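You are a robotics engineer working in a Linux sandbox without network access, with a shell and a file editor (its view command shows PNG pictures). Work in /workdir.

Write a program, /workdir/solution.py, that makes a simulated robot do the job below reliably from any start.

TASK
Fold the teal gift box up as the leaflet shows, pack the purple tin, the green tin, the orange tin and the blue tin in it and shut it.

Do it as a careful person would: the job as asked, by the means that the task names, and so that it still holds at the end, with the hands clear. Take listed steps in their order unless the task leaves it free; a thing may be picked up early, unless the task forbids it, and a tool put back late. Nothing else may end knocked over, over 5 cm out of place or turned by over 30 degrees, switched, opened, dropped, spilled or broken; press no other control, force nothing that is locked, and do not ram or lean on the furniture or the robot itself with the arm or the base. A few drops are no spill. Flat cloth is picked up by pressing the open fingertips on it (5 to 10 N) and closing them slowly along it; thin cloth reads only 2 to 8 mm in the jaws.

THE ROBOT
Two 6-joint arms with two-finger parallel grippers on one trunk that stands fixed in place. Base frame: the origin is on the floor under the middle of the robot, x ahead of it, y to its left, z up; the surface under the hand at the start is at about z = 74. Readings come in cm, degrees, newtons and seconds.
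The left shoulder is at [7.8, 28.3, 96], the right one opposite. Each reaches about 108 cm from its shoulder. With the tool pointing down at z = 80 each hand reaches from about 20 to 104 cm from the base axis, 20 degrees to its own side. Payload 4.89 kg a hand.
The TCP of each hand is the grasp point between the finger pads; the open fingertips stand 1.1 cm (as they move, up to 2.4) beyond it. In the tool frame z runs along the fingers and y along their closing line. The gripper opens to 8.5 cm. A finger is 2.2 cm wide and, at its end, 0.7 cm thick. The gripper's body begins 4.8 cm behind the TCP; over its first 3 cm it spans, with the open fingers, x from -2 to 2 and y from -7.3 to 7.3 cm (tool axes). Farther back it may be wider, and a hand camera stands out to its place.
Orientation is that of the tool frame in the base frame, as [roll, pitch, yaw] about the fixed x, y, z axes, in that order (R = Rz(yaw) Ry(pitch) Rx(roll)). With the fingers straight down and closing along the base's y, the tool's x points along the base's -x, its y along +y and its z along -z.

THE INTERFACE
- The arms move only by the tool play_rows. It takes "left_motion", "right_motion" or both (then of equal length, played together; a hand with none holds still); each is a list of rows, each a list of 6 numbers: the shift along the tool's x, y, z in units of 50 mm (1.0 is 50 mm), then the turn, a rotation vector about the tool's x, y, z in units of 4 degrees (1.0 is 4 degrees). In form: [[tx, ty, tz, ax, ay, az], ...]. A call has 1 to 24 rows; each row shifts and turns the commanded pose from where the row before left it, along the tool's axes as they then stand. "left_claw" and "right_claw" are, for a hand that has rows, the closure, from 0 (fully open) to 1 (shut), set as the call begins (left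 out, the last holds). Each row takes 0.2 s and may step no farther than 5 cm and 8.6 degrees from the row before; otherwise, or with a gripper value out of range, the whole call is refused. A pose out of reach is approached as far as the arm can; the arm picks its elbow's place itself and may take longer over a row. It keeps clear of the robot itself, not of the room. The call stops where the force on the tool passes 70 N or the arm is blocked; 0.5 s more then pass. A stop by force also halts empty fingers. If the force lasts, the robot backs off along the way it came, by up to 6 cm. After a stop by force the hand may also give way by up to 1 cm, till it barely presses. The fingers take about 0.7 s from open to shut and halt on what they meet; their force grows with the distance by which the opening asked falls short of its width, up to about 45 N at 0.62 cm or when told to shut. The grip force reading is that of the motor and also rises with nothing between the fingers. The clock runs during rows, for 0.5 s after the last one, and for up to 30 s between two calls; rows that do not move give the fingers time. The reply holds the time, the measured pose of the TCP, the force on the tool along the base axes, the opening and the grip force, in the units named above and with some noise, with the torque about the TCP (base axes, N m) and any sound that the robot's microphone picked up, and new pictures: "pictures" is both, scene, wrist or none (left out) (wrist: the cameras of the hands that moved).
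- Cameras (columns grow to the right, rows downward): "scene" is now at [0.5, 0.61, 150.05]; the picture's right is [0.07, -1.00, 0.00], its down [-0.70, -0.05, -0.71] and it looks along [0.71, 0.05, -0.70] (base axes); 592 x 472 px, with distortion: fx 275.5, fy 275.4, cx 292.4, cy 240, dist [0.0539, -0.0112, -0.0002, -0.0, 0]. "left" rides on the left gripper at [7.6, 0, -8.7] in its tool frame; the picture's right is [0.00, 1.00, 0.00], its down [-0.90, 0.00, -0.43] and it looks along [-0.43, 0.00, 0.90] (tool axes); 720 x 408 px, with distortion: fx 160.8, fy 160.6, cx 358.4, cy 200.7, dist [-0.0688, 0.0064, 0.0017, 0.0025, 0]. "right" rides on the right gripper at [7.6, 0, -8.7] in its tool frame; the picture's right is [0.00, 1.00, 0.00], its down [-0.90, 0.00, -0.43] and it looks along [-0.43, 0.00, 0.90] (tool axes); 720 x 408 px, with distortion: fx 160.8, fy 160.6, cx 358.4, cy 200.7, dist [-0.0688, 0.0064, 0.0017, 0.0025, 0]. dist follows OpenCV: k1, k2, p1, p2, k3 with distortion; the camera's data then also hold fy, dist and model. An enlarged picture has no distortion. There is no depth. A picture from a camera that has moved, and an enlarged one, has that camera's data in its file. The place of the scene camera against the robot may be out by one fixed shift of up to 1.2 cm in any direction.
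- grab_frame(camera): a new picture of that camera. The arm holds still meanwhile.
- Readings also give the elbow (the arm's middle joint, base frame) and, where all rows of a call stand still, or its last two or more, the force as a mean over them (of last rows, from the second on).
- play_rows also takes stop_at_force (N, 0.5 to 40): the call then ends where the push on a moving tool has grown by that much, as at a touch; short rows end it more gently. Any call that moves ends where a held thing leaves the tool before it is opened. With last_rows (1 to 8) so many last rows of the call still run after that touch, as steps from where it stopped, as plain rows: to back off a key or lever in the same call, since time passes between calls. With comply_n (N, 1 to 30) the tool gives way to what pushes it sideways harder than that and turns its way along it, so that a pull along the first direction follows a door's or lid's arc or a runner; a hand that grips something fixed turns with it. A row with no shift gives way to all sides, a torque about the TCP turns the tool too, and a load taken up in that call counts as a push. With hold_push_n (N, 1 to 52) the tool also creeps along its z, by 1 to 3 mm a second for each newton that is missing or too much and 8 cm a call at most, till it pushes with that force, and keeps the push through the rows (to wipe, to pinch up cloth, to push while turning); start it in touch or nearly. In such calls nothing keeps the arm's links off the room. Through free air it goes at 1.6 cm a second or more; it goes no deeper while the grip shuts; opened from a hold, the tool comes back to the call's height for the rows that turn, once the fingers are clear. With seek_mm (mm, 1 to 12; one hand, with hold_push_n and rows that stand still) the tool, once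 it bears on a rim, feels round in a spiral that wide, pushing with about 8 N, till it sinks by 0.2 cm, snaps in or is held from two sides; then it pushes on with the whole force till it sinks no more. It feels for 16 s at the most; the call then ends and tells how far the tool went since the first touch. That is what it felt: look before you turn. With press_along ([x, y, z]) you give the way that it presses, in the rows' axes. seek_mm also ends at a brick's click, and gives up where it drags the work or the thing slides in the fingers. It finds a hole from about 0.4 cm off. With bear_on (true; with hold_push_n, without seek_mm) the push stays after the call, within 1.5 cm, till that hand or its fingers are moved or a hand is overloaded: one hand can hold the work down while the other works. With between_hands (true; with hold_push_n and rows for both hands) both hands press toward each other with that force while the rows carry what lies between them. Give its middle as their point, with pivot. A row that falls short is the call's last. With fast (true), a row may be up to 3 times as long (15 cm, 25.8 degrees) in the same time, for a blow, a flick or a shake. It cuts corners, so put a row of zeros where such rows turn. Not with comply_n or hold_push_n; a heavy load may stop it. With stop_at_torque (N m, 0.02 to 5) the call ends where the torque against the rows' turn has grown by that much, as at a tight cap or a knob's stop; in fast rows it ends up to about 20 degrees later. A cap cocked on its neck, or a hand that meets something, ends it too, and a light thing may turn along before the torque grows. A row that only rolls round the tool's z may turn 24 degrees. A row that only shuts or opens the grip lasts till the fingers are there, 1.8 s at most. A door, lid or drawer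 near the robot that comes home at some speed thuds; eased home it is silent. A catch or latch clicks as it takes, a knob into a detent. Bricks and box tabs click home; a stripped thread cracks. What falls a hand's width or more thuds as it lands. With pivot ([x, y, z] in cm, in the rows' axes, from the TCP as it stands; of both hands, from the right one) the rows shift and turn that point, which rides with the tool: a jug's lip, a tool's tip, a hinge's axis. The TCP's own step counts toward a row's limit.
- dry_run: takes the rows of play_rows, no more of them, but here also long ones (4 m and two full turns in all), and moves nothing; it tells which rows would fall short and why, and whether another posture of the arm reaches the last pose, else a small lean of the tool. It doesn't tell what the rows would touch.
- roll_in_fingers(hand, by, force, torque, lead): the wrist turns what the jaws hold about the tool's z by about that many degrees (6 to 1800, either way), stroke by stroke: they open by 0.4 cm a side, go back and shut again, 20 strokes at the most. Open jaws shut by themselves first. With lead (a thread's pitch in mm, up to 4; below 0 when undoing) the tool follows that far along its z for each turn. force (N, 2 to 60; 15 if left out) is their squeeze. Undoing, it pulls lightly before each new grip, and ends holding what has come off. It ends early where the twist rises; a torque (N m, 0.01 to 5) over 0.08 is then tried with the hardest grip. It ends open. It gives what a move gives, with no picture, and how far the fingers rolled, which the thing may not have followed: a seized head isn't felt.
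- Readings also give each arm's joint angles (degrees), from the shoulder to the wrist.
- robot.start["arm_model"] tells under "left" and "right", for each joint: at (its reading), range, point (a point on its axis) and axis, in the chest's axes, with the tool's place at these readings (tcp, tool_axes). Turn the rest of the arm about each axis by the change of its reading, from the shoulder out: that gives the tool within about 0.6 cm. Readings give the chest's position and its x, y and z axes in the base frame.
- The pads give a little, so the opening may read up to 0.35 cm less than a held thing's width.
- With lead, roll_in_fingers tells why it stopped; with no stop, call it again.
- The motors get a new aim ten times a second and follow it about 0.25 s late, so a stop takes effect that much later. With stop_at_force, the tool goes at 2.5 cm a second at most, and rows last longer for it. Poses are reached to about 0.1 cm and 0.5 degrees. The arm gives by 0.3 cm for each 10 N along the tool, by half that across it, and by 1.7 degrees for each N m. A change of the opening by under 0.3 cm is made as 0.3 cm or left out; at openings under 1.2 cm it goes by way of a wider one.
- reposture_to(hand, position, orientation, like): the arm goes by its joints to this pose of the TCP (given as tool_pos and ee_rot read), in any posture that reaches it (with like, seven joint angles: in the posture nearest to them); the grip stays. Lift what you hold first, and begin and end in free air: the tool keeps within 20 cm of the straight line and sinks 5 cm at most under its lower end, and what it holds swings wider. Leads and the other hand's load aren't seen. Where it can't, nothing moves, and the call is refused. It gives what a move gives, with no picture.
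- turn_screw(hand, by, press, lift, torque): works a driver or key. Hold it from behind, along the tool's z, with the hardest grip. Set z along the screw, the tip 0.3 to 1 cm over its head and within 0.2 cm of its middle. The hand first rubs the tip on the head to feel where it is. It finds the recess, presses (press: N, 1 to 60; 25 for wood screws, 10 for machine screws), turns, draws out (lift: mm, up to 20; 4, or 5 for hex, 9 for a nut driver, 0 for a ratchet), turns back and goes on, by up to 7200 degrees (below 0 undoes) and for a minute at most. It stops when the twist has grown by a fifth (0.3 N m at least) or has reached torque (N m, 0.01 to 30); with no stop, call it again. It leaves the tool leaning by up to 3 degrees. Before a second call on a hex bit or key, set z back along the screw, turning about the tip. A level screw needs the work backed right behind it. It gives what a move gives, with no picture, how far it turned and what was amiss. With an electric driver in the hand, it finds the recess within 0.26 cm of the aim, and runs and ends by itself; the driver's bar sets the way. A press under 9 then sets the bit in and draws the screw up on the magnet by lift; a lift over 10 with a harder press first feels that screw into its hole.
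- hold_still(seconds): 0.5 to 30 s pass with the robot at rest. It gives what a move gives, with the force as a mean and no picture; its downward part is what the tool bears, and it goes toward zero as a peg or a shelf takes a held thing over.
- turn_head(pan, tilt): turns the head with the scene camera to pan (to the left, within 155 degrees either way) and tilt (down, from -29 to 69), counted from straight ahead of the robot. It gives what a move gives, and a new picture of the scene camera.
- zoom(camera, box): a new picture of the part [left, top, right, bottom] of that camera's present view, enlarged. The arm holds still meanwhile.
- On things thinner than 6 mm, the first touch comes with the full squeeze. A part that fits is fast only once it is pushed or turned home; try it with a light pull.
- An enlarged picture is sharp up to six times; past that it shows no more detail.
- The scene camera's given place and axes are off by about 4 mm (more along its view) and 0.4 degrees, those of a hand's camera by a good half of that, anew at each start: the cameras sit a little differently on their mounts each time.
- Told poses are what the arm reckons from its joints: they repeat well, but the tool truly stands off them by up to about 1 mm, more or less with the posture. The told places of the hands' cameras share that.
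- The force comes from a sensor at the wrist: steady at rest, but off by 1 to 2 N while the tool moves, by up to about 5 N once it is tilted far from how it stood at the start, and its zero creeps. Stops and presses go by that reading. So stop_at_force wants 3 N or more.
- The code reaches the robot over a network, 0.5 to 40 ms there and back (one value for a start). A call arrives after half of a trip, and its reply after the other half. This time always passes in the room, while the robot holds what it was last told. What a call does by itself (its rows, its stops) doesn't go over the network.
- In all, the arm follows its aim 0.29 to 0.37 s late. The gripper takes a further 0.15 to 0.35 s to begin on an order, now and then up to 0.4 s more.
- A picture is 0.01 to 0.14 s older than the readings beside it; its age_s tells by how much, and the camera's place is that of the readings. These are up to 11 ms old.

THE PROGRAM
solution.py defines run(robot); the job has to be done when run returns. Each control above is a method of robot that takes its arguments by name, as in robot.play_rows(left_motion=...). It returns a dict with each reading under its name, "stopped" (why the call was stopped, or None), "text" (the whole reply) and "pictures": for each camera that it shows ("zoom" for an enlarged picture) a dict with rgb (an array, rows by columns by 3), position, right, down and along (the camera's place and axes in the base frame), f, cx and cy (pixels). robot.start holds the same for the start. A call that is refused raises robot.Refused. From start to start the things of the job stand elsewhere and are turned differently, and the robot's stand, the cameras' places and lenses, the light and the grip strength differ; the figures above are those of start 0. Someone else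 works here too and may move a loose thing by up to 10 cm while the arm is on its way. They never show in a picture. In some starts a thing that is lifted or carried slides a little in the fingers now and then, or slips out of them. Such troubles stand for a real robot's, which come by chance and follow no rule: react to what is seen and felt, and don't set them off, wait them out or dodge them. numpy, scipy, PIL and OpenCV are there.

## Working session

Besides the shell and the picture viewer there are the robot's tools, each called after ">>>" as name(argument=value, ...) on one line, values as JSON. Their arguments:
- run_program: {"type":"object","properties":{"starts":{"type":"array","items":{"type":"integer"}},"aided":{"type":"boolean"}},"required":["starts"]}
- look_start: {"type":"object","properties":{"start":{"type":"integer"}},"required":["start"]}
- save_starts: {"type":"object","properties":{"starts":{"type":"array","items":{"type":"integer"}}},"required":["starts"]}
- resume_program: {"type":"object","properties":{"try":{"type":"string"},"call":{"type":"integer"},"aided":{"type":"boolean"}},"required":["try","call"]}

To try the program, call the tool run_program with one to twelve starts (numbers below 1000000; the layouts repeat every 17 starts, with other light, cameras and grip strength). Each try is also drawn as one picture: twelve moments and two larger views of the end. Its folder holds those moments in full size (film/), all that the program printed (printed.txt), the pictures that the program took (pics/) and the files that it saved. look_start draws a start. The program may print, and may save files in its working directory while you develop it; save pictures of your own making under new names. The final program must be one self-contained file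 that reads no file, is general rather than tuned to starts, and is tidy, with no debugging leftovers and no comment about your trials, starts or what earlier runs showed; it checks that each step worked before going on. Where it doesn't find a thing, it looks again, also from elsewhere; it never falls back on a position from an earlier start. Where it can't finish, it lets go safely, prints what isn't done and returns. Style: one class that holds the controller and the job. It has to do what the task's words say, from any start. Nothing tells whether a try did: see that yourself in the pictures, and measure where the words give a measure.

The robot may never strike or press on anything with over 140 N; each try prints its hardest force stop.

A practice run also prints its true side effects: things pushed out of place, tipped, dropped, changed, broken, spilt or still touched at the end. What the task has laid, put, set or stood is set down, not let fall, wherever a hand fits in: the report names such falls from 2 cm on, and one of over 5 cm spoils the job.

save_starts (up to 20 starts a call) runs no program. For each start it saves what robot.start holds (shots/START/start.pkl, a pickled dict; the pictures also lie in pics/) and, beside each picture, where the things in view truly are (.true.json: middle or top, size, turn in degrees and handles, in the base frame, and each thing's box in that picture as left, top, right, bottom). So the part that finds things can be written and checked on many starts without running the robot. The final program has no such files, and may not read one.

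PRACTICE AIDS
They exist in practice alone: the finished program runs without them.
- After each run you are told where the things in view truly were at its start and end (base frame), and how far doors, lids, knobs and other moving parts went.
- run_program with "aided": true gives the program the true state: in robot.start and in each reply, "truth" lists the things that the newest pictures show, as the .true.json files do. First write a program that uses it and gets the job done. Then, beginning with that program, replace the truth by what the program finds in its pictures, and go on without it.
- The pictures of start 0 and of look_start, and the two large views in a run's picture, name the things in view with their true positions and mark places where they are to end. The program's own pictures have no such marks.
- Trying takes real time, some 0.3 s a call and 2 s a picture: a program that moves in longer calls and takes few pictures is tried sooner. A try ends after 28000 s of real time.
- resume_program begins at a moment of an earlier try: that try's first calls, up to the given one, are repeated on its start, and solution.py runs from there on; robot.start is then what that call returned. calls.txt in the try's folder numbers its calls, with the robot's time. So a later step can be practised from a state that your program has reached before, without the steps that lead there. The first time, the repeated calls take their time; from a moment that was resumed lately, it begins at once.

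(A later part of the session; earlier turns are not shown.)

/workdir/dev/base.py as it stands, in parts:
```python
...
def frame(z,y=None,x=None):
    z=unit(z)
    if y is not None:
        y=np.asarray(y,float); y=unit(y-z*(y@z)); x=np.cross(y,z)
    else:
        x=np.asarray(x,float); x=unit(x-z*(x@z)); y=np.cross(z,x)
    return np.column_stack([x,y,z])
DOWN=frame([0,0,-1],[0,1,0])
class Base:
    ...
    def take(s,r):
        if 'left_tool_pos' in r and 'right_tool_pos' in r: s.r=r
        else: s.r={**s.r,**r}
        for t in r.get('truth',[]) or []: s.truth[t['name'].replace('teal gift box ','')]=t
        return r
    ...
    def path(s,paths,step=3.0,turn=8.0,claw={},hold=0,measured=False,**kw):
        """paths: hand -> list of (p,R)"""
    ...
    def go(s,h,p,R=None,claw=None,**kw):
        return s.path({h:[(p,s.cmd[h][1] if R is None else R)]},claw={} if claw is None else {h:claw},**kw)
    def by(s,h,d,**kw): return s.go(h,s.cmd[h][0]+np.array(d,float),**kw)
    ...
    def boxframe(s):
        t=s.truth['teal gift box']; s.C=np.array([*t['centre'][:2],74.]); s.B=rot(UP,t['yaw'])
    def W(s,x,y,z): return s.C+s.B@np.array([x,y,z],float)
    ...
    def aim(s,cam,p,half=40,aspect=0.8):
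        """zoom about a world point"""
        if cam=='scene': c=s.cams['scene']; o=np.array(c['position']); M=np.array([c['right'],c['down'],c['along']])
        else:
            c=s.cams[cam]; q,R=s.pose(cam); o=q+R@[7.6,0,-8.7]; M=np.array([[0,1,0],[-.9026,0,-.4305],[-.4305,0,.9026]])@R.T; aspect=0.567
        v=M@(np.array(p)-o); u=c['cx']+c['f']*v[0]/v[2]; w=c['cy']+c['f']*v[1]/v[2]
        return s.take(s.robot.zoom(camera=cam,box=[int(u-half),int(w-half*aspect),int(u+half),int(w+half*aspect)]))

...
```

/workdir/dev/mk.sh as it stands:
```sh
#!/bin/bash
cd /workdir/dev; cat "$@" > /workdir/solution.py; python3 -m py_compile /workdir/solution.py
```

```bash
cd /workdir
cat > dev/r.py <<'E'
def run(robot):
    import pickle
    b=Base(robot); out={}
    def keep(k,r): out[k]=list(r['pictures'].values())[0]
    b.path({'left':[([42,58,104],DOWN)],'right':[([42,-58,104],DOWN)]},step=4.5)
    r=b.take(robot.turn_head(pan=0,tilt=45)); keep('scene',r); b.cams['scene']=out['scene']
    b.boxframe(); out['truth']=dict(b.truth)
    keep('blank',b.aim('scene',b.W(0,7,0),95))
    keep('L',b.aim('scene',[78,32,74],85)); keep('R',b.aim('scene',[78,-32,74],85))
    mid=b.W(0,0,0); h='right' if mid[1]<0 else 'left'
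    for sg in(1,-1):
        R=frame([0,0,-1],x=[0,sg,0])
        b.go(h,mid+[0,0,24]+[0,sg*8,0]-R@[7.6,0,-8.7],R,step=4.5,claw=1); keep(f'hand{sg}',b.take(robot.grab_frame(camera=h)))
        b.go(h,b.cmd[h][0],DOWN)
    b.go(h,[42,58 if h=='left' else -58,104],DOWN,step=4.5)
    for h,names in(('left',('green','blue')),('right',('purple','orange'))):
        for n in names:
            if n+' tin' not in b.truth: continue
            p=np.array(b.truth[n+' tin']['centre']); R=frame([.42,0,-.9],x=[-1,0,0])
            b.go(h,p-R[:,2]*11,R,step=4.5,claw=0); keep(n,b.take(robot.grab_frame(camera=h))); out[n+' truth']=b.truth[n+' tin']
            b.by(h,[0,0,6])
        b.go(h,[42,58 if h=='left' else -58,104],DOWN,step=4.5)
    out['end']=dict(b.truth)
    pickle.dump(out,open('data.pkl','wb'))
E
dev/mk.sh base.py r.py
```

```text
(no output)
```

>>> run_program(starts=[0,1,2,4,5,6,7,8,9], aided=true)

```text
start 0: the program ran to its end; ended at 43 s after 26 calls; force stops 0; side effects: none; picture: runs/049_start0/film.png
truly, at the start (base frame, cm): teal gift box middle [76.9, 8.8, 74.1], turned 9.0 degrees; purple tin middle [80.6, -19.3, 75.1], turned -122.0 degrees; teal gift box inside top [76.9, 9.0, 74.3], turned 9.0 degrees; green tin middle [62.9, 47.6, 75.1], turned 110.0 degrees; orange tin middle [84.1, -33.5, 75.1], turned 47.0 degrees; blue tin middle [95.4, 26.5, 75.1], turned 107.0 degrees; teal gift box left lid wing middle [64.2, 28.5, 74.1], turned to 0.0 degrees (shut 90.0, open 0.0); teal gift box lid flap middle [71.9, 39.4, 74.1], turned to 0.0 degrees (shut 90.0, open 0.0); teal gift box lid middle [73.5, 29.7, 74.1], turned to 0.0 degrees (shut 90.0, open 0.0); teal gift box left front ear middle [68.5, -3.7, 74.1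], turned to -0.0 degrees (shut 90.0, open 0.0); teal gift box left back ear middle [65.0, 17.8, 74.1], turned to 0.0 degrees (shut 90.0, open 0.0); teal gift box right lid wing middle [82.7, 31.5, 74.1], turned to 0.0 degrees (shut 90.0, open 0.0); teal gift box back wall middle [75.1, 19.5, 74.1], turned to -0.0 degrees (shut 90.0, open 0.0); teal gift box left side middle [66.7, 7.2, 74.1], turned to 0.0 degrees (shut 90.0, open 0.0); teal gift box inner wall middle [79.4, -6.7, 74.1], turned to 0.0 degrees (shut 90.0, open 0.0); teal gift box wall top middle [79.0, -4.3, 74.1], turned to 0.0 degrees (shut 90.0, open 0.0)
truly, at the end (base frame, cm): teal gift box middle [76.9, 8.8, 74.1], turned 9.0 degrees; purple tin middle [80.6, -19.3, 75.1], turned -122.0 degrees; teal gift box inside top [76.9, 9.0, 74.3], turned 9.0 degrees; green tin middle [62.9, 47.6, 75.1], turned 110.0 degrees; orange tin middle [84.1, -33.5, 75.1], turned 47.0 degrees; blue tin middle [95.4, 26.5, 75.1], turned 107.0 degrees
truly, parts that move: teal gift box left lid wing turns from 90 (shut) to 0 (open) degrees: 0 at the start, 0 to 0 on the way, 0 at the end; teal gift box lid flap turns from 90 (shut) to 0 (open) degrees: 0 at the start, 0 to 0 on the way, 0 at the end; teal gift box lid turns from 90 (shut) to 0 (open) degrees: 0 at the start, 0 to 0 on the way, 0 at the end; teal gift box left front ear turns from 90 (shut) to 0 (open) degrees: -0 at the start, -0 to -0 on the way, -0 at the end; teal gift box left back ear turns from 90 (shut) to 0 (open) degrees: 0 at the start, 0 to 0 on the way, 0 at the end; teal gift box right lid wing turns from 90 (shut) to 0 (open) degrees: 0 at the start, 0 to 0 on the way, 0 at the end; teal gift box back wall turns from 90 (shut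) to 0 (open) degrees: -0 at the start, -0 to -0 on the way, -0 at the end; teal gift box left side turns from 90 (shut) to 0 (open) degrees: 0 at the start, 0 to 0 on the way, 0 at the end

start 1: the program ran to its end; ended at 37 s after 26 calls; force stops 0; side effects: none; picture: runs/049_start1/film.png
truly, at the start (base frame, cm): teal gift box middle [76.1, -11.7, 74.1], turned 32.0 degrees; purple tin middle [70.3, -37.5, 75.1], turned 18.0 degrees; teal gift box inside top [76.0, -11.6, 74.3], turned 32.0 degrees; green tin middle [75.3, 31.8, 75.1], turned 126.0 degrees; orange tin middle [71.9, -46.3, 75.1], turned -160.0 degrees; blue tin middle [79.3, 22.1, 75.1], turned -129.0 degrees; teal gift box lid flap middle [59.6, 14.5, 74.1], turned to 0.0 degrees (shut 90.0, open 0.0); teal gift box lid middle [64.8, 6.2, 74.1], turned to -0.0 degrees (shut 90.0, open 0.0); teal gift box left front ear middle [73.2, -26.5, 74.1], turned to -0.0 degrees (shut 90.0, open 0.0); teal gift box left lid wing middle [56.8, 1.4, 74.1], turned to 0.0 degrees (shut 90.0, open 0.0); teal gift box right lid wing middle [72.6, 11.4, 74.1], turned to 0.0 degrees (shut 90.0, open 0.0); teal gift box left side middle [67.3, -17.2, 74.1], turned to 0.0 degrees (shut 90.0, open 0.0); teal gift box back wall middle [70.3, -2.5, 74.1], turned to -0.0 degrees (shut 90.0, open 0.0); teal gift box left back ear middle [61.6, -8.1, 74.1], turned to 0.0 degrees (shut 90.0, open 0.0); teal gift box front wall middle [81.8, -20.9, 74.1], turned to -0.0 degrees (shut 90.0, open 0.0); teal gift box right back ear middle [79.1, 2.9, 74.1], turned to 0.0 degrees (shut 90.0, open 0.0)
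truly, at the end (base frame, cm): teal gift box middle [76.1, -11.7, 74.1], turned 32.0 degrees; purple tin middle [70.3, -37.5, 75.1], turned 18.0 degrees; teal gift box inside top [76.0, -11.6, 74.3], turned 32.0 degrees; green tin middle [75.3, 31.8, 75.1], turned 126.0 degrees; orange tin middle [71.9, -46.3, 75.1], turned -160.0 degrees; blue tin middle [79.3, 22.1, 75.1], turned -129.0 degrees
truly, parts that move: teal gift box lid flap turns from 90 (shut) to 0 (open) degrees: 0 at the start, 0 to 0 on the way, 0 at the end; teal gift box lid turns from 90 (shut) to 0 (open) degrees: -0 at the start, -0 to -0 on the way, -0 at the end; teal gift box left front ear turns from 90 (shut) to 0 (open) degrees: -0 at the start, -0 to -0 on the way, -0 at the end; teal gift box left lid wing turns from 90 (shut) to 0 (open) degrees: 0 at the start, 0 to 0 on the way, 0 at the end; teal gift box right lid wing turns from 90 (shut) to 0 (open) degrees: 0 at the start, 0 to 0 on the way, 0 at the end; teal gift box left side turns from 90 (shut) to 0 (open) degrees: 0 at the start, 0 to 0 on the way, 0 at the end; teal gift box back wall turns from 90 (shut) to 0 (open) degrees: -0 at the start, -0 to -0 on the way, -0 at the end; teal gift box left back ear turns from 90 (shut) to 0 (open) degrees: 0 at the start, 0 to 0 on the way, 0 at the end

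start 2: the program ran to its end; ended at 40 s after 26 calls; force stops 0; side effects: none; picture: runs/049_start2/film.png
truly, at the start (base frame, cm): teal gift box middle [74.0, -7.3, 74.1], turned -22.0 degrees; purple tin middle [88.2, -24.9, 75.1], turned -138.0 degrees; teal gift box inside top [74.0, -7.1, 74.3], turned -22.0 degrees; green tin middle [65.0, 29.0, 75.1], turned 8.0 degrees; orange tin middle [77.4, -37.9, 75.1], turned -88.0 degrees; blue tin middle [74.0, 30.8, 75.1], turned 146.0 degrees; teal gift box inner wall middle [68.0, -21.9, 74.1], turned to 0.0 degrees (shut 90.0, open 0.0); teal gift box wall top middle [68.9, -19.6, 74.1], turned to 0.0 degrees (shut 90.0, open 0.0); teal gift box left front ear middle [60.3, -13.6, 74.1], turned to -0.0 degrees (shut 90.0, open 0.0); teal gift box front wall middle [69.9, -17.3, 74.1], turned to -0.0 degrees (shut 90.0, open 0.0); teal gift box right front ear middle [79.3, -21.4, 74.1], turned to -0.0 degrees (shut 90.0, open 0.0); teal gift box left side middle [64.4, -3.4, 74.1], turned to 0.0 degrees (shut 90.0, open 0.0); teal gift box left lid wing middle [73.4, 16.1, 74.1], turned to 0.0 degrees (shut 90.0, open 0.0); teal gift box left back ear middle [68.5, 6.6, 74.1], turned to 0.0 degrees (shut 90.0, open 0.0); teal gift box right side middle [83.5, -11.2, 74.1], turned to 0.0 degrees (shut 90.0, open 0.0); teal gift box lid middle [81.9, 12.3, 74.1], turned to 0.0 degrees (shut 90.0, open 0.0)
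truly, at the end (base frame, cm): teal gift box middle [74.0, -7.3, 74.1], turned -22.0 degrees; purple tin middle [88.2, -24.9, 75.1], turned -138.0 degrees; teal gift box inside top [74.0, -7.1, 74.3], turned -22.0 degrees; green tin middle [65.0, 29.0, 75.1], turned 8.0 degrees; orange tin middle [77.4, -37.9, 75.1], turned -88.0 degrees; blue tin middle [74.0, 30.8, 75.1], turned 146.0 degrees
truly, parts that move: teal gift box inner wall turns from 90 (shut) to 0 (open) degrees: 0 at the start, 0 to 0 on the way, 0 at the end; teal gift box wall top turns from 90 (shut) to 0 (open) degrees: 0 at the start, 0 to 0 on the way, 0 at the end; teal gift box left front ear turns from 90 (shut) to 0 (open) degrees: -0 at the start, -0 to -0 on the way, -0 at the end; teal gift box front wall turns from 90 (shut) to 0 (open) degrees: -0 at the start, -0 to -0 on the way, -0 at the end; teal gift box right front ear turns from 90 (shut) to 0 (open) degrees: -0 at the start, -0 to -0 on the way, -0 at the end; teal gift box left side turns from 90 (shut) to 0 (open) degrees: 0 at the start, 0 to 0 on the way, 0 at the end; teal gift box left lid wing turns from 90 (shut) to 0 (open) degrees: 0 at the start, 0 to 0 on the way, 0 at the end; teal gift box left back ear turns from 90 (shut) to 0 (open) degrees: 0 at the start, 0 to 0 on the way, 0 at the end

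start 4: the program ran to its end; ended at 40 s after 26 calls; force stops 0; side effects: none; picture: runs/049_start4/film.png
truly, at the start (base frame, cm): teal gift box middle [77.3, -8.7, 74.1], turned -1.0 degrees; purple tin middle [77.5, -34.3, 75.1], turned -49.0 degrees; teal gift box inside top [77.3, -8.5, 74.3], turned -1.0 degrees; green tin middle [66.2, 30.1, 75.1], turned 141.0 degrees; orange tin middle [91.8, -32.4, 75.1], turned -51.0 degrees; blue tin middle [75.7, 42.9, 75.1], turned -109.0 degrees; teal gift box lid flap middle [78.0, 22.3, 74.1], turned to 0.0 degrees (shut 90.0, open 0.0); teal gift box left lid wing middle [68.4, 12.9, 74.1], turned to 0.0 degrees (shut 90.0, open 0.0); teal gift box left front ear middle [66.8, -19.5, 74.1], turned to -0.0 degrees (shut 90.0, open 0.0); teal gift box lid middle [77.8, 12.4, 74.1], turned to 0.0 degrees (shut 90.0, open 0.0); teal gift box inner wall middle [77.0, -24.5, 74.1], turned to 0.0 degrees (shut 90.0, open 0.0); teal gift box wall top middle [77.0, -22.0, 74.1], turned to 0.0 degrees (shut 90.0, open 0.0); teal gift box front wall middle [77.1, -19.5, 74.1], turned to -0.0 degrees (shut 90.0, open 0.0); teal gift box right lid wing middle [87.1, 12.5, 74.1], turned to 0.0 degrees (shut 90.0, open 0.0); teal gift box left side middle [67.0, -8.5, 74.1], turned to 0.0 degrees (shut 90.0, open 0.0); teal gift box left back ear middle [67.2, 2.3, 74.1], turned to 0.0 degrees (shut 90.0, open 0.0)
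truly, at the end (base frame, cm): teal gift box middle [77.3, -8.7, 74.1], turned -1.0 degrees; purple tin middle [77.5, -34.3, 75.1], turned -49.0 degrees; teal gift box inside top [77.3, -8.5, 74.3], turned -1.0 degrees; green tin middle [66.2, 30.1, 75.1], turned 141.0 degrees; orange tin middle [91.8, -32.4, 75.1], turned -51.0 degrees; blue tin middle [75.7, 42.9, 75.1], turned -109.0 degrees
truly, parts that move: teal gift box lid flap turns from 90 (shut) to 0 (open) degrees: 0 at the start, 0 to 0 on the way, 0 at the end; teal gift box left lid wing turns from 90 (shut) to 0 (open) degrees: 0 at the start, 0 to 0 on the way, 0 at the end; teal gift box left front ear turns from 90 (shut) to 0 (open) degrees: -0 at the start, -0 to -0 on the way, -0 at the end; teal gift box lid turns from 90 (shut) to 0 (open) degrees: 0 at the start, 0 to 0 on the way, 0 at the end; teal gift box inner wall turns from 90 (shut) to 0 (open) degrees: 0 at the start, 0 to 0 on the way, 0 at the end; teal gift box wall top turns from 90 (shut) to 0 (open) degrees: 0 at the start, 0 to 0 on the way, 0 at the end; teal gift box front wall turns from 90 (shut) to 0 (open) degrees: -0 at the start, -0 to -0 on the way, -0 at the end; teal gift box right lid wing turns from 90 (shut) to 0 (open) degrees: 0 at the start, 0 to 0 on the way, 0 at the end

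start 5: the program ran to its end; ended at 42 s after 26 calls; force stops 0; side effects: none; picture: runs/049_start5/film.png
truly, at the start (base frame, cm): teal gift box middle [70.0, -7.3, 74.1], turned 25.0 degrees; purple tin middle [94.2, -32.9, 75.1], turned -11.0 degrees; teal gift box inside top [69.9, -7.1, 74.3], turned 25.0 degrees; green tin middle [82.4, 14.9, 75.1], turned 61.0 degrees; orange tin middle [77.0, -38.0, 75.1], turned -150.0 degrees; blue tin middle [74.1, 25.6, 75.1], turned -112.0 degrees; teal gift box lid middle [61.1, 11.9, 74.1], turned to -0.0 degrees (shut 90.0, open 0.0); teal gift box lid flap middle [56.9, 20.8, 74.1], turned to 0.0 degrees (shut 90.0, open 0.0); teal gift box right lid wing middle [69.5, 16.1, 74.1], turned to 0.0 degrees (shut 90.0, open 0.0); teal gift box left lid wing middle [52.5, 8.2, 74.1], turned to 0.0 degrees (shut 90.0, open 0.0); teal gift box left front ear middle [65.3, -21.6, 74.1], turned to -0.0 degrees (shut 90.0, open 0.0); teal gift box back wall middle [65.4, 2.6, 74.1], turned to -0.0 degrees (shut 90.0, open 0.0); teal gift box inner wall middle [76.6, -21.6, 74.1], turned to 0.0 degrees (shut 90.0, open 0.0); teal gift box right back ear middle [74.8, 6.8, 74.1], turned to 0.0 degrees (shut 90.0, open 0.0); teal gift box wall top middle [75.6, -19.3, 74.1], turned to -0.0 degrees (shut 90.0, open 0.0); teal gift box front wall middle [74.6, -17.1, 74.1], turned to -0.0 degrees (shut 90.0, open 0.0)
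truly, at the end (base frame, cm): teal gift box middle [70.0, -7.3, 74.1], turned 25.0 degrees; purple tin middle [94.2, -32.9, 75.1], turned -11.0 degrees; teal gift box inside top [69.9, -7.1, 74.3], turned 25.0 degrees; green tin middle [82.4, 14.9, 75.1], turned 61.0 degrees; orange tin middle [77.0, -38.0, 75.1], turned -150.0 degrees; blue tin middle [74.1, 25.6, 75.1], turned -112.0 degrees
truly, parts that move: teal gift box lid turns from 90 (shut) to 0 (open) degrees: -0 at the start, -0 to -0 on the way, -0 at the end; teal gift box lid flap turns from 90 (shut) to 0 (open) degrees: 0 at the start, 0 to 0 on the way, 0 at the end; teal gift box right lid wing turns from 90 (shut) to 0 (open) degrees: 0 at the start, 0 to 0 on the way, 0 at the end; teal gift box left lid wing turns from 90 (shut) to 0 (open) degrees: 0 at the start, 0 to 0 on the way, 0 at the end; teal gift box left front ear turns from 90 (shut) to 0 (open) degrees: -0 at the start, -0 to -0 on the way, -0 at the end; teal gift box back wall turns from 90 (shut) to 0 (open) degrees: -0 at the start, -0 to -0 on the way, -0 at the end; teal gift box inner wall turns from 90 (shut) to 0 (open) degrees: 0 at the start, 0 to 0 on the way, 0 at the end; teal gift box right back ear turns from 90 (shut) to 0 (open) degrees: 0 at the start, 0 to 0 on the way, 0 at the end

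start 6: the program ran to its end; ended at 39 s after 26 calls; force stops 0; side effects: none; picture: runs/049_start6/film.png
truly, at the start (base frame, cm): teal gift box middle [75.9, -8.5, 74.1], turned -12.0 degrees; purple tin middle [87.0, -31.4, 75.1], turned 160.0 degrees; teal gift box inside top [75.9, -8.3, 74.3], turned -12.0 degrees; green tin middle [78.2, 30.9, 75.1], turned -116.0 degrees; orange tin middle [81.7, -48.0, 75.1], turned 165.0 degrees; blue tin middle [89.3, 31.8, 75.1], turned -173.0 degrees; teal gift box left front ear middle [63.5, -17.1, 74.1], turned to -0.0 degrees (shut 90.0, open 0.0); teal gift box inner wall middle [72.5, -23.9, 74.1], turned to 0.0 degrees (shut 90.0, open 0.0); teal gift box wall top middle [73.1, -21.5, 74.1], turned to 0.0 degrees (shut 90.0, open 0.0); teal gift box front wall middle [73.6, -19.1, 74.1], turned to -0.0 degrees (shut 90.0, open 0.0); teal gift box left side middle [65.8, -6.3, 74.1], turned to 0.0 degrees (shut 90.0, open 0.0); teal gift box right front ear middle [83.6, -21.5, 74.1], turned to -0.0 degrees (shut 90.0, open 0.0); teal gift box left lid wing middle [71.2, 14.4, 74.1], turned to 0.0 degrees (shut 90.0, open 0.0); teal gift box right side middle [86.0, -10.7, 74.1], turned to 0.0 degrees (shut 90.0, open 0.0); teal gift box left back ear middle [68.1, 4.2, 74.1], turned to 0.0 degrees (shut 90.0, open 0.0); teal gift box back wall middle [78.2, 2.1, 74.1], turned to -0.0 degrees (shut 90.0, open 0.0)
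truly, at the end (base frame, cm): teal gift box middle [75.9, -8.5, 74.1], turned -12.0 degrees; purple tin middle [87.0, -31.4, 75.1], turned 160.0 degrees; teal gift box inside top [75.9, -8.3, 74.3], turned -12.0 degrees; green tin middle [78.2, 30.9, 75.1], turned -116.0 degrees; orange tin middle [81.7, -48.0, 75.1], turned 165.0 degrees; blue tin middle [89.3, 31.8, 75.1], turned -173.0 degrees
truly, parts that move: teal gift box left front ear turns from 90 (shut) to 0 (open) degrees: -0 at the start, -0 to -0 on the way, -0 at the end; teal gift box inner wall turns from 90 (shut) to 0 (open) degrees: 0 at the start, 0 to 0 on the way, 0 at the end; teal gift box wall top turns from 90 (shut) to 0 (open) degrees: 0 at the start, 0 to 0 on the way, 0 at the end; teal gift box front wall turns from 90 (shut) to 0 (open) degrees: -0 at the start, -0 to -0 on the way, -0 at the end; teal gift box left side turns from 90 (shut) to 0 (open) degrees: 0 at the start, 0 to 0 on the way, 0 at the end; teal gift box right front ear turns from 90 (shut) to 0 (open) degrees: -0 at the start, -0 to -0 on the way, -0 at the end; teal gift box left lid wing turns from 90 (shut) to 0 (open) degrees: 0 at the start, 0 to 0 on the way, 0 at the end; teal gift box right side turns from 90 (shut) to 0 (open) degrees: 0 at the start, 0 to 0 on the way, 0 at the end

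start 7: the program ran to its end; ended at 41 s after 26 calls; force stops 0; side effects: none; picture: runs/049_start7/film.png
truly, at the start (base frame, cm): teal gift box middle [73.6, 7.1, 74.1], turned -48.0 degrees; purple tin middle [68.8, -32.4, 75.1], turned -25.0 degrees; teal gift box inside top [73.7, 7.2, 74.3], turned -48.0 degrees; green tin middle [74.9, 33.3, 75.1], turned -111.0 degrees; orange tin middle [73.7, -17.5, 75.1], turned 115.0 degrees; blue tin middle [87.8, 41.2, 75.1], turned -176.0 degrees; teal gift box left back ear middle [74.8, 22.0, 74.1], turned to 0.0 degrees (shut 90.0, open 0.0); teal gift box left side middle [66.8, 14.8, 74.1], turned to 0.0 degrees (shut 90.0, open 0.0); teal gift box right front ear middle [72.2, -7.9, 74.1], turned to -0.0 degrees (shut 90.0, open 0.0); teal gift box left lid wing middle [83.4, 28.4, 74.1], turned to 0.0 degrees (shut 90.0, open 0.0); teal gift box inner wall middle [61.9, -3.4, 74.1], turned to 0.0 degrees (shut 90.0, open 0.0); teal gift box left front ear middle [58.5, 7.5, 74.1], turned to -0.0 degrees (shut 90.0, open 0.0); teal gift box wall top middle [63.7, -1.7, 74.1], turned to -0.0 degrees (shut 90.0, open 0.0); teal gift box front wall middle [65.5, -0.1, 74.1], turned to -0.0 degrees (shut 90.0, open 0.0); teal gift box back wall middle [81.7, 14.3, 74.1], turned to -0.0 degrees (shut 90.0, open 0.0); teal gift box lid middle [89.4, 21.2, 74.1], turned to 0.0 degrees (shut 90.0, open 0.0)
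truly, at the end (base frame, cm): teal gift box middle [73.6, 7.1, 74.1], turned -48.0 degrees; purple tin middle [68.8, -32.4, 75.1], turned -25.0 degrees; teal gift box inside top [73.7, 7.2, 74.3], turned -48.0 degrees; green tin middle [74.9, 33.3, 75.1], turned -111.0 degrees; orange tin middle [73.7, -17.5, 75.1], turned 115.0 degrees; blue tin middle [87.8, 41.2, 75.1], turned -176.0 degrees
truly, parts that move: teal gift box left back ear turns from 90 (shut) to 0 (open) degrees: 0 at the start, 0 to 0 on the way, 0 at the end; teal gift box left side turns from 90 (shut) to 0 (open) degrees: 0 at the start, 0 to 0 on the way, 0 at the end; teal gift box right front ear turns from 90 (shut) to 0 (open) degrees: -0 at the start, -0 to -0 on the way, -0 at the end; teal gift box left lid wing turns from 90 (shut) to 0 (open) degrees: 0 at the start, 0 to 0 on the way, 0 at the end; teal gift box inner wall turns from 90 (shut) to 0 (open) degrees: 0 at the start, 0 to 0 on the way, 0 at the end; teal gift box left front ear turns from 90 (shut) to 0 (open) degrees: -0 at the start, -0 to -0 on the way, -0 at the end; teal gift box wall top turns from 90 (shut) to 0 (open) degrees: -0 at the start, -0 to -0 on the way, -0 at the end; teal gift box front wall turns from 90 (shut) to 0 (open) degrees: -0 at the start, -0 to -0 on the way, -0 at the end

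start 8: the program ran to its end; ended at 40 s after 26 calls; force stops 0; side effects: none; picture: runs/049_start8/film.png
truly, at the start (base frame, cm): teal gift box middle [79.2, -15.4, 74.1], turned 22.0 degrees; purple tin middle [68.2, -38.1, 75.1], turned -109.0 degrees; teal gift box inside top [79.1, -15.3, 74.3], turned 22.0 degrees; green tin middle [70.5, 23.7, 75.1], turned 29.0 degrees; orange tin middle [93.5, -38.6, 75.1], turned -25.0 degrees; blue tin middle [81.1, 29.7, 75.1], turned 25.0 degrees; teal gift box lid flap middle [67.8, 13.4, 74.1], turned to 0.0 degrees (shut 90.0, open 0.0); teal gift box left lid wing middle [62.6, 1.0, 74.1], turned to 0.0 degrees (shut 90.0, open 0.0); teal gift box lid middle [71.4, 4.2, 74.1], turned to 0.0 degrees (shut 90.0, open 0.0); teal gift box left side middle [69.6, -19.2, 74.1], turned to 0.0 degrees (shut 90.0, open 0.0); teal gift box left front ear middle [73.7, -29.5, 74.1], turned to -0.0 degrees (shut 90.0, open 0.0); teal gift box right lid wing middle [80.0, 7.9, 74.1], turned to 0.0 degrees (shut 90.0, open 0.0); teal gift box left back ear middle [65.7, -9.2, 74.1], turned to 0.0 degrees (shut 90.0, open 0.0); teal gift box back wall middle [75.2, -5.4, 74.1], turned to -0.0 degrees (shut 90.0, open 0.0); teal gift box right back ear middle [84.8, -1.6, 74.1], turned to 0.0 degrees (shut 90.0, open 0.0); teal gift box front wall middle [83.2, -25.5, 74.1], turned to -0.0 degrees (shut 90.0, open 0.0)
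truly, at the end (base frame, cm): teal gift box middle [79.2, -15.4, 74.1], turned 22.0 degrees; purple tin middle [68.2, -38.1, 75.1], turned -109.0 degrees; teal gift box inside top [79.1, -15.3, 74.3], turned 22.0 degrees; green tin middle [70.5, 23.7, 75.1], turned 29.0 degrees; orange tin middle [93.5, -38.6, 75.1], turned -25.0 degrees; blue tin middle [81.1, 29.7, 75.1], turned 25.0 degrees
truly, parts that move: teal gift box lid flap turns from 90 (shut) to 0 (open) degrees: 0 at the start, 0 to 0 on the way, 0 at the end; teal gift box left lid wing turns from 90 (shut) to 0 (open) degrees: 0 at the start, 0 to 0 on the way, 0 at the end; teal gift box lid turns from 90 (shut) to 0 (open) degrees: 0 at the start, 0 to 0 on the way, 0 at the end; teal gift box left side turns from 90 (shut) to 0 (open) degrees: 0 at the start, 0 to 0 on the way, 0 at the end; teal gift box left front ear turns from 90 (shut) to 0 (open) degrees: -0 at the start, -0 to -0 on the way, -0 at the end; teal gift box right lid wing turns from 90 (shut) to 0 (open) degrees: 0 at the start, 0 to 0 on the way, 0 at the end; teal gift box left back ear turns from 90 (shut) to 0 (open) degrees: 0 at the start, 0 to 0 on the way, 0 at the end; teal gift box back wall turns from 90 (shut) to 0 (open) degrees: -0 at the start, -0 to -0 on the way, -0 at the end

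start 9: the program ran to its end; ended at 40 s after 26 calls; force stops 0; side effects: none; picture: runs/049_start9/film.png
truly, at the start (base frame, cm): teal gift box middle [73.8, 3.3, 74.1], turned 172.0 degrees; purple tin middle [80.6, -37.0, 75.1], turned 118.0 degrees; teal gift box inside top [73.8, 3.1, 74.3], turned 172.0 degrees; green tin middle [77.3, 30.3, 75.1], turned -110.0 degrees; orange tin middle [68.4, -39.8, 75.1], turned 86.0 degrees; blue tin middle [95.5, 27.4, 75.1], turned -130.0 degrees; teal gift box lid flap middle [69.5, -27.4, 74.1], turned to 0.0 degrees (shut 90.0, open 0.0); teal gift box right lid wing middle [61.6, -16.6, 74.1], turned to 0.0 degrees (shut 90.0, open 0.0); teal gift box lid middle [70.9, -17.6, 74.1], turned to 0.0 degrees (shut 90.0, open 0.0); teal gift box right front ear middle [65.1, 15.6, 74.1], turned to -0.0 degrees (shut 90.0, open 0.0); teal gift box right side middle [63.6, 4.7, 74.1], turned to 0.0 degrees (shut 90.0, open 0.0); teal gift box left lid wing middle [80.1, -19.2, 74.1], turned to 0.0 degrees (shut 90.0, open 0.0); teal gift box right back ear middle [62.1, -6.0, 74.1], turned to 0.0 degrees (shut 90.0, open 0.0); teal gift box front wall middle [75.3, 14.0, 74.1], turned to -0.0 degrees (shut 90.0, open 0.0); teal gift box wall top middle [75.6, 16.5, 74.1], turned to -0.0 degrees (shut 90.0, open 0.0); teal gift box inner wall middle [76.0, 18.9, 74.1], turned to 0.0 degrees (shut 90.0, open 0.0)
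truly, at the end (base frame, cm): teal gift box middle [73.8, 3.3, 74.1], turned 172.0 degrees; purple tin middle [80.6, -37.0, 75.1], turned 118.0 degrees; teal gift box inside top [73.8, 3.1, 74.3], turned 172.0 degrees; green tin middle [77.3, 30.3, 75.1], turned -110.0 degrees; orange tin middle [68.4, -39.8, 75.1], turned 86.0 degrees; blue tin middle [95.5, 27.4, 75.1], turned -130.0 degrees
truly, parts that move: teal gift box lid flap turns from 90 (shut) to 0 (open) degrees: 0 at the start, 0 to 0 on the way, 0 at the end; teal gift box right lid wing turns from 90 (shut) to 0 (open) degrees: 0 at the start, 0 to 0 on the way, 0 at the end; teal gift box lid turns from 90 (shut) to 0 (open) degrees: 0 at the start, 0 to 0 on the way, 0 at the end; teal gift box right front ear turns from 90 (shut) to 0 (open) degrees: -0 at the start, -0 to -0 on the way, -0 at the end; teal gift box right side turns from 90 (shut) to 0 (open) degrees: 0 at the start, 0 to 0 on the way, 0 at the end; teal gift box left lid wing turns from 90 (shut) to 0 (open) degrees: 0 at the start, 0 to 0 on the way, 0 at the end; teal gift box right back ear turns from 90 (shut) to 0 (open) degrees: 0 at the start, 0 to 0 on the way, 0 at the end; teal gift box front wall turns from 90 (shut) to 0 (open) degrees: -0 at the start, -0 to -0 on the way, -0 at the end
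```

```bash
cd /workdir; ls runs | tail -10; ls runs/049*
```

```text
048_start3
049_start0
049_start1
049_start2
049_start4
049_start5
049_start6
049_start7
049_start8
049_start9
runs/049_start0:
calls.txt
data.pkl
film
film.png
pics
printed.txt
solution.py

runs/049_start1:
calls.txt
data.pkl
film
film.png
pics
printed.txt
solution.py

runs/049_start2:
calls.txt
data.pkl
film
film.png
pics
printed.txt
solution.py

runs/049_start4:
calls.txt
data.pkl
film
film.png
pics
printed.txt
solution.py

runs/049_start5:
calls.txt
data.pkl
film
film.png
pics
printed.txt
solution.py

runs/049_start6:
calls.txt
data.pkl
film
film.png
pics
printed.txt
solution.py

runs/049_start7:
calls.txt
data.pkl
film
film.png
pics
printed.txt
solution.py

runs/049_start8:
calls.txt
data.pkl
film
film.png
pics
printed.txt
solution.py

runs/049_start9:
calls.txt
data.pkl
film
film.png
pics
printed.txt
solution.py
```

>>> run_program(starts=[11,12,14,15,16], aided=true)

```text
start 11: the program ran to its end; ended at 41 s after 26 calls; force stops 0; side effects: none; picture: runs/050_start11/film.png
truly, at the start (base frame, cm): teal gift box middle [78.5, -9.0, 74.1], turned 14.0 degrees; purple tin middle [81.8, -32.9, 75.1], turned 172.0 degrees; teal gift box inside top [78.4, -8.8, 74.3], turned 14.0 degrees; green tin middle [71.9, 29.7, 75.1], turned 26.0 degrees; orange tin middle [73.7, -35.7, 75.1], turned 120.0 degrees; blue tin middle [88.8, 32.5, 75.1], turned 161.0 degrees; teal gift box left front ear middle [71.2, -22.2, 74.1], turned to -0.0 degrees (shut 90.0, open 0.0); teal gift box lid flap middle [70.7, 21.0, 74.1], turned to 0.0 degrees (shut 90.0, open 0.0); teal gift box lid middle [73.2, 11.5, 74.1], turned to 0.0 degrees (shut 90.0, open 0.0); teal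 gift box inner wall middle [82.4, -24.3, 74.1], turned to 0.0 degrees (shut 90.0, open 0.0); teal gift box left side middle [68.5, -11.6, 74.1], turned to 0.0 degrees (shut 90.0, open 0.0); teal gift box wall top middle [81.8, -21.9, 74.1], turned to 0.0 degrees (shut 90.0, open 0.0); teal gift box left lid wing middle [64.1, 9.4, 74.1], turned to 0.0 degrees (shut 90.0, open 0.0); teal gift box front wall middle [81.2, -19.5, 74.1], turned to -0.0 degrees (shut 90.0, open 0.0); teal gift box right lid wing middle [82.2, 14.1, 74.1], turned to 0.0 degrees (shut 90.0, open 0.0); teal gift box back wall middle [75.8, 1.5, 74.1], turned to -0.0 degrees (shut 90.0, open 0.0)
truly, at the end (base frame, cm): teal gift box middle [78.5, -9.0, 74.1], turned 14.0 degrees; purple tin middle [81.8, -32.9, 75.1], turned 172.0 degrees; teal gift box inside top [78.4, -8.8, 74.3], turned 14.0 degrees; green tin middle [71.9, 29.7, 75.1], turned 26.0 degrees; orange tin middle [73.7, -35.7, 75.1], turned 120.0 degrees; blue tin middle [88.8, 32.5, 75.1], turned 161.0 degrees
truly, parts that move: teal gift box left front ear turns from 90 (shut) to 0 (open) degrees: -0 at the start, -0 to -0 on the way, -0 at the end; teal gift box lid flap turns from 90 (shut) to 0 (open) degrees: 0 at the start, 0 to 0 on the way, 0 at the end; teal gift box lid turns from 90 (shut) to 0 (open) degrees: 0 at the start, 0 to 0 on the way, 0 at the end; teal gift box inner wall turns from 90 (shut) to 0 (open) degrees: 0 at the start, 0 to 0 on the way, 0 at the end; teal gift box left side turns from 90 (shut) to 0 (open) degrees: 0 at the start, 0 to 0 on the way, 0 at the end; teal gift box wall top turns from 90 (shut) to 0 (open) degrees: 0 at the start, 0 to 0 on the way, 0 at the end; teal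 gift box left lid wing turns from 90 (shut) to 0 (open) degrees: 0 at the start, 0 to 0 on the way, 0 at the end; teal gift box front wall turns from 90 (shut) to 0 (open) degrees: -0 at the start, -0 to -0 on the way, -0 at the end

start 12: the program ran to its end; ended at 39 s after 26 calls; force stops 0; side effects: none; picture: runs/050_start12/film.png
truly, at the start (base frame, cm): teal gift box middle [76.9, -22.6, 74.1], turned -2.0 degrees; purple tin middle [64.6, -40.5, 75.1], turned 178.0 degrees; teal gift box inside top [76.9, -22.4, 74.3], turned -2.0 degrees; green tin middle [85.1, 28.3, 75.1], turned -171.0 degrees; orange tin middle [88.0, -47.3, 75.1], turned 124.0 degrees; blue tin middle [68.3, 15.5, 75.1], turned -41.0 degrees; teal gift box left lid wing middle [68.2, -0.9, 74.1], turned to 0.0 degrees (shut 90.0, open 0.0); teal gift box lid flap middle [77.9, 8.4, 74.1], turned to 0.0 degrees (shut 90.0, open 0.0); teal gift box left front ear middle [66.3, -33.3, 74.1], turned to -0.0 degrees (shut 90.0, open 0.0); teal gift box lid middle [77.6, -1.5, 74.1], turned to 0.0 degrees (shut 90.0, open 0.0); teal gift box left side middle [66.6, -22.3, 74.1], turned to 0.0 degrees (shut 90.0, open 0.0); teal gift box left back ear middle [67.0, -11.5, 74.1], turned to 0.0 degrees (shut 90.0, open 0.0); teal gift box inner wall middle [76.5, -38.3, 74.1], turned to 0.0 degrees (shut 90.0, open 0.0); teal gift box wall top middle [76.5, -35.9, 74.1], turned to -0.0 degrees (shut 90.0, open 0.0); teal gift box front wall middle [76.6, -33.4, 74.1], turned to -0.0 degrees (shut 90.0, open 0.0); teal gift box back wall middle [77.3, -11.8, 74.1], turned to -0.0 degrees (shut 90.0, open 0.0)
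truly, at the end (base frame, cm): teal gift box middle [76.9, -22.6, 74.1], turned -2.0 degrees; purple tin middle [64.6, -40.5, 75.1], turned 178.0 degrees; teal gift box inside top [76.9, -22.4, 74.3], turned -2.0 degrees; green tin middle [85.1, 28.3, 75.1], turned -171.0 degrees; orange tin middle [88.0, -47.3, 75.1], turned 124.0 degrees; blue tin middle [68.3, 15.5, 75.1], turned -41.0 degrees
truly, parts that move: teal gift box left lid wing turns from 90 (shut) to 0 (open) degrees: 0 at the start, 0 to 0 on the way, 0 at the end; teal gift box lid flap turns from 90 (shut) to 0 (open) degrees: 0 at the start, 0 to 0 on the way, 0 at the end; teal gift box left front ear turns from 90 (shut) to 0 (open) degrees: -0 at the start, -0 to -0 on the way, -0 at the end; teal gift box lid turns from 90 (shut) to 0 (open) degrees: 0 at the start, 0 to 0 on the way, 0 at the end; teal gift box left side turns from 90 (shut) to 0 (open) degrees: 0 at the start, 0 to 0 on the way, 0 at the end; teal gift box left back ear turns from 90 (shut) to 0 (open) degrees: 0 at the start, 0 to 0 on the way, 0 at the end; teal gift box inner wall turns from 90 (shut) to 0 (open) degrees: 0 at the start, 0 to 0 on the way, 0 at the end; teal gift box wall top turns from 90 (shut) to 0 (open) degrees: -0 at the start, -0 to -0 on the way, -0 at the end

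start 14: the program ran to its end; ended at 43 s after 26 calls; force stops 0; side effects: none; picture: runs/050_start14/film.png
truly, at the start (base frame, cm): teal gift box middle [75.7, 4.3, 74.1], turned 177.0 degrees; purple tin middle [92.6, -24.8, 75.1], turned -34.0 degrees; teal gift box inside top [75.7, 4.1, 74.3], turned 177.0 degrees; green tin middle [82.5, 43.5, 75.1], turned -1.0 degrees; orange tin middle [67.3, -34.9, 75.1], turned 80.0 degrees; blue tin middle [69.4, 31.8, 75.1], turned -151.0 degrees; teal gift box right lid wing middle [65.4, -16.6, 74.1], turned to 0.0 degrees (shut 90.0, open 0.0); teal gift box right back ear middle [64.9, -6.0, 74.1], turned to 0.0 degrees (shut 90.0, open 0.0); teal gift box lid middle [74.7, -16.8, 74.1], turned to 0.0 degrees (shut 90.0, open 0.0); teal gift box back wall middle [75.2, -6.5, 74.1], turned to -0.0 degrees (shut 90.0, open 0.0); teal gift box lid flap middle [74.3, -26.6, 74.1], turned to 0.0 degrees (shut 90.0, open 0.0); teal gift box right side middle [65.4, 4.8, 74.1], turned to 0.0 degrees (shut 90.0, open 0.0); teal gift box right front ear middle [66.0, 15.8, 74.1], turned to -0.0 degrees (shut 90.0, open 0.0); teal gift box left lid wing middle [84.1, -17.5, 74.1], turned to 0.0 degrees (shut 90.0, open 0.0); teal gift box left back ear middle [85.5, -6.9, 74.1], turned to 0.0 degrees (shut 90.0, open 0.0); teal gift box inner wall middle [76.5, 20.1, 74.1], turned to 0.0 degrees (shut 90.0, open 0.0)
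truly, at the end (base frame, cm): teal gift box middle [75.7, 4.3, 74.1], turned 177.0 degrees; purple tin middle [92.6, -24.8, 75.1], turned -34.0 degrees; teal gift box inside top [75.7, 4.1, 74.3], turned 177.0 degrees; green tin middle [82.5, 43.5, 75.1], turned -1.0 degrees; orange tin middle [67.3, -34.9, 75.1], turned 80.0 degrees; blue tin middle [69.4, 31.8, 75.1], turned -151.0 degrees
truly, parts that move: teal gift box right lid wing turns from 90 (shut) to 0 (open) degrees: 0 at the start, 0 to 0 on the way, 0 at the end; teal gift box right back ear turns from 90 (shut) to 0 (open) degrees: 0 at the start, 0 to 0 on the way, 0 at the end; teal gift box lid turns from 90 (shut) to 0 (open) degrees: 0 at the start, 0 to 0 on the way, 0 at the end; teal gift box back wall turns from 90 (shut) to 0 (open) degrees: -0 at the start, -0 to -0 on the way, -0 at the end; teal gift box lid flap turns from 90 (shut) to 0 (open) degrees: 0 at the start, 0 to 0 on the way, 0 at the end; teal gift box right side turns from 90 (shut) to 0 (open) degrees: 0 at the start, 0 to 0 on the way, 0 at the end; teal gift box right front ear turns from 90 (shut) to 0 (open) degrees: -0 at the start, -0 to -0 on the way, -0 at the end; teal gift box left lid wing turns from 90 (shut) to 0 (open) degrees: 0 at the start, 0 to 0 on the way, 0 at the end

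start 15: the program ran to its end; ended at 41 s after 26 calls; force stops 0; side effects: none; picture: runs/050_start15/film.png
truly, at the start (base frame, cm): teal gift box middle [71.6, -4.7, 74.1], turned 37.0 degrees; purple tin middle [64.9, -29.1, 75.1], turned 61.0 degrees; teal gift box inside top [71.5, -4.5, 74.3], turned 37.0 degrees; green tin middle [91.0, 31.1, 75.1], turned 63.0 degrees; orange tin middle [85.3, -32.2, 75.1], turned -41.0 degrees; blue tin middle [74.8, 23.5, 75.1], turned 157.0 degrees; teal gift box right lid wing middle [66.3, 18.1, 74.1], turned to 0.0 degrees (shut 90.0, open 0.0); teal gift box lid flap middle [53.1, 20.1, 74.1], turned to 0.0 degrees (shut 90.0, open 0.0); teal gift box left front ear middle [69.9, -19.7, 74.1], turned to -0.0 degrees (shut 90.0, open 0.0); teal gift box lid middle [58.9, 12.3, 74.1], turned to -0.0 degrees (shut 90.0, open 0.0); teal gift box right back ear middle [73.4, 10.1, 74.1], turned to 0.0 degrees (shut 90.0, open 0.0); teal gift box left side middle [63.3, -10.9, 74.1], turned to 0.0 degrees (shut 90.0, open 0.0); teal gift box inner wall middle [81.0, -17.3, 74.1], turned to 0.0 degrees (shut 90.0, open 0.0); teal gift box wall top middle [79.5, -15.4, 74.1], turned to -0.0 degrees (shut 90.0, open 0.0); teal gift box back wall middle [65.1, 4.0, 74.1], turned to -0.0 degrees (shut 90.0, open 0.0); teal gift box front wall middle [78.1, -13.4, 74.1], turned to -0.0 degrees (shut 90.0, open 0.0)
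truly, at the end (base frame, cm): teal gift box middle [71.6, -4.7, 74.1], turned 37.0 degrees; purple tin middle [64.9, -29.1, 75.1], turned 61.0 degrees; teal gift box inside top [71.5, -4.5, 74.3], turned 37.0 degrees; green tin middle [91.0, 31.1, 75.1], turned 63.0 degrees; orange tin middle [85.3, -32.2, 75.1], turned -41.0 degrees; blue tin middle [74.8, 23.5, 75.1], turned 157.0 degrees
truly, parts that move: teal gift box right lid wing turns from 90 (shut) to 0 (open) degrees: 0 at the start, 0 to 0 on the way, 0 at the end; teal gift box lid flap turns from 90 (shut) to 0 (open) degrees: 0 at the start, 0 to 0 on the way, 0 at the end; teal gift box left front ear turns from 90 (shut) to 0 (open) degrees: -0 at the start, -0 to -0 on the way, -0 at the end; teal gift box lid turns from 90 (shut) to 0 (open) degrees: -0 at the start, -0 to -0 on the way, -0 at the end; teal gift box right back ear turns from 90 (shut) to 0 (open) degrees: 0 at the start, 0 to 0 on the way, 0 at the end; teal gift box left side turns from 90 (shut) to 0 (open) degrees: 0 at the start, 0 to 0 on the way, 0 at the end; teal gift box inner wall turns from 90 (shut) to 0 (open) degrees: 0 at the start, 0 to 0 on the way, 0 at the end; teal gift box wall top turns from 90 (shut) to 0 (open) degrees: -0 at the start, -0 to -0 on the way, -0 at the end

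start 16: the program ran to its end; ended at 40 s after 26 calls; force stops 0; side effects: none; picture: runs/050_start16/film.png
truly, at the start (base frame, cm): teal gift box middle [72.5, 7.2, 74.1], turned 86.0 degrees; purple tin middle [65.1, -11.7, 75.1], turned 47.0 degrees; teal gift box inside top [72.4, 7.2, 74.3], turned 86.0 degrees; green tin middle [89.9, 27.4, 75.1], turned 61.0 degrees; orange tin middle [57.3, -17.6, 75.1], turned 119.0 degrees; blue tin middle [104.9, 23.8, 75.1], turned 132.0 degrees; teal gift box right back ear middle [62.6, 18.3, 74.1], turned to 0.0 degrees (shut 90.0, open 0.0); teal gift box right lid wing middle [51.9, 18.2, 74.1], turned to 0.0 degrees (shut 90.0, open 0.0); teal gift box left side middle [71.7, -3.1, 74.1], turned to 0.0 degrees (shut 90.0, open 0.0); teal gift box right side middle [73.3, 17.5, 74.1], turned to 0.0 degrees (shut 90.0, open 0.0); teal gift box left back ear middle [61.0, -2.2, 74.1], turned to 0.0 degrees (shut 90.0, open 0.0); teal gift box left front ear middle [82.7, -3.9, 74.1], turned to -0.0 degrees (shut 90.0, open 0.0); teal gift box back wall middle [61.7, 8.0, 74.1], turned to -0.0 degrees (shut 90.0, open 0.0); teal gift box lid middle [51.5, 8.9, 74.1], turned to -0.0 degrees (shut 90.0, open 0.0); teal gift box left lid wing middle [50.5, -0.5, 74.1], turned to 0.0 degrees (shut 90.0, open 0.0); teal gift box right front ear middle [84.3, 16.6, 74.1], turned to -0.0 degrees (shut 90.0, open 0.0)
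truly, at the end (base frame, cm): teal gift box middle [72.5, 7.2, 74.1], turned 86.0 degrees; purple tin middle [65.1, -11.7, 75.1], turned 47.0 degrees; teal gift box inside top [72.4, 7.2, 74.3], turned 86.0 degrees; green tin middle [89.9, 27.4, 75.1], turned 61.0 degrees; orange tin middle [57.3, -17.6, 75.1], turned 119.0 degrees; blue tin middle [104.9, 23.8, 75.1], turned 132.0 degrees
truly, parts that move: teal gift box right back ear turns from 90 (shut) to 0 (open) degrees: 0 at the start, 0 to 0 on the way, 0 at the end; teal gift box right lid wing turns from 90 (shut) to 0 (open) degrees: 0 at the start, 0 to 0 on the way, 0 at the end; teal gift box left side turns from 90 (shut) to 0 (open) degrees: 0 at the start, 0 to 0 on the way, 0 at the end; teal gift box right side turns from 90 (shut) to 0 (open) degrees: 0 at the start, 0 to 0 on the way, 0 at the end; teal gift box left back ear turns from 90 (shut) to 0 (open) degrees: 0 at the start, 0 to 0 on the way, 0 at the end; teal gift box left front ear turns from 90 (shut) to 0 (open) degrees: -0 at the start, -0 to -0 on the way, -0 at the end; teal gift box back wall turns from 90 (shut) to 0 (open) degrees: -0 at the start, -0 to -0 on the way, -0 at the end; teal gift box lid turns from 90 (shut) to 0 (open) degrees: -0 at the start, -0 to -0 on the way, -0 at the end
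```

```bash
cd /workdir; python3 -c "
import pickle,glob,numpy as np
from PIL import Image
rows=[]
for n in (0,7,12,14,16):
    d=pickle.load(open(glob.glob(f'runs/0[45][09]_start{n}/data.pkl')[0],'rb'))
    ims=[Image.fromarray(d[k]['rgb']) for k in('scene','L','R','hand1','blue')]
    ims=[i.resize((int(i.width*300/i.height),300)) for i in ims]
    rows.append(np.hstack([np.array(i) for i in ims]))
    print([d[k]['rgb'].shape for k in ('blank','L')], d['blank']['f'], d['blank'].keys())
w=min(r.shape[1] for r in rows)
Image.fromarray(np.vstack([r[:,:w] for r in rows])).save('pics/data.png')
"
```

```text
[(476, 592, 3), (476, 592, 3)] 866.4 dict_keys(['position', 'right', 'down', 'along', 'f', 'cx', 'cy', 'age_s', 'rgb'])
[(476, 592, 3), (476, 592, 3)] 735.3 dict_keys(['position', 'right', 'down', 'along', 'f', 'cx', 'cy', 'age_s', 'rgb'])
[(476, 592, 3), (476, 592, 3)] 822.9 dict_keys(['position', 'right', 'down', 'along', 'f', 'cx', 'cy', 'age_s', 'rgb'])
[(476, 592, 3), (476, 592, 3)] 827.3 dict_keys(['position', 'right', 'down', 'along', 'f', 'cx', 'cy', 'age_s', 'rgb'])
[(476, 592, 3), (476, 592, 3)] 780.1 dict_keys(['position', 'right', 'down', 'along', 'f', 'cx', 'cy', 'age_s', 'rgb'])
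```

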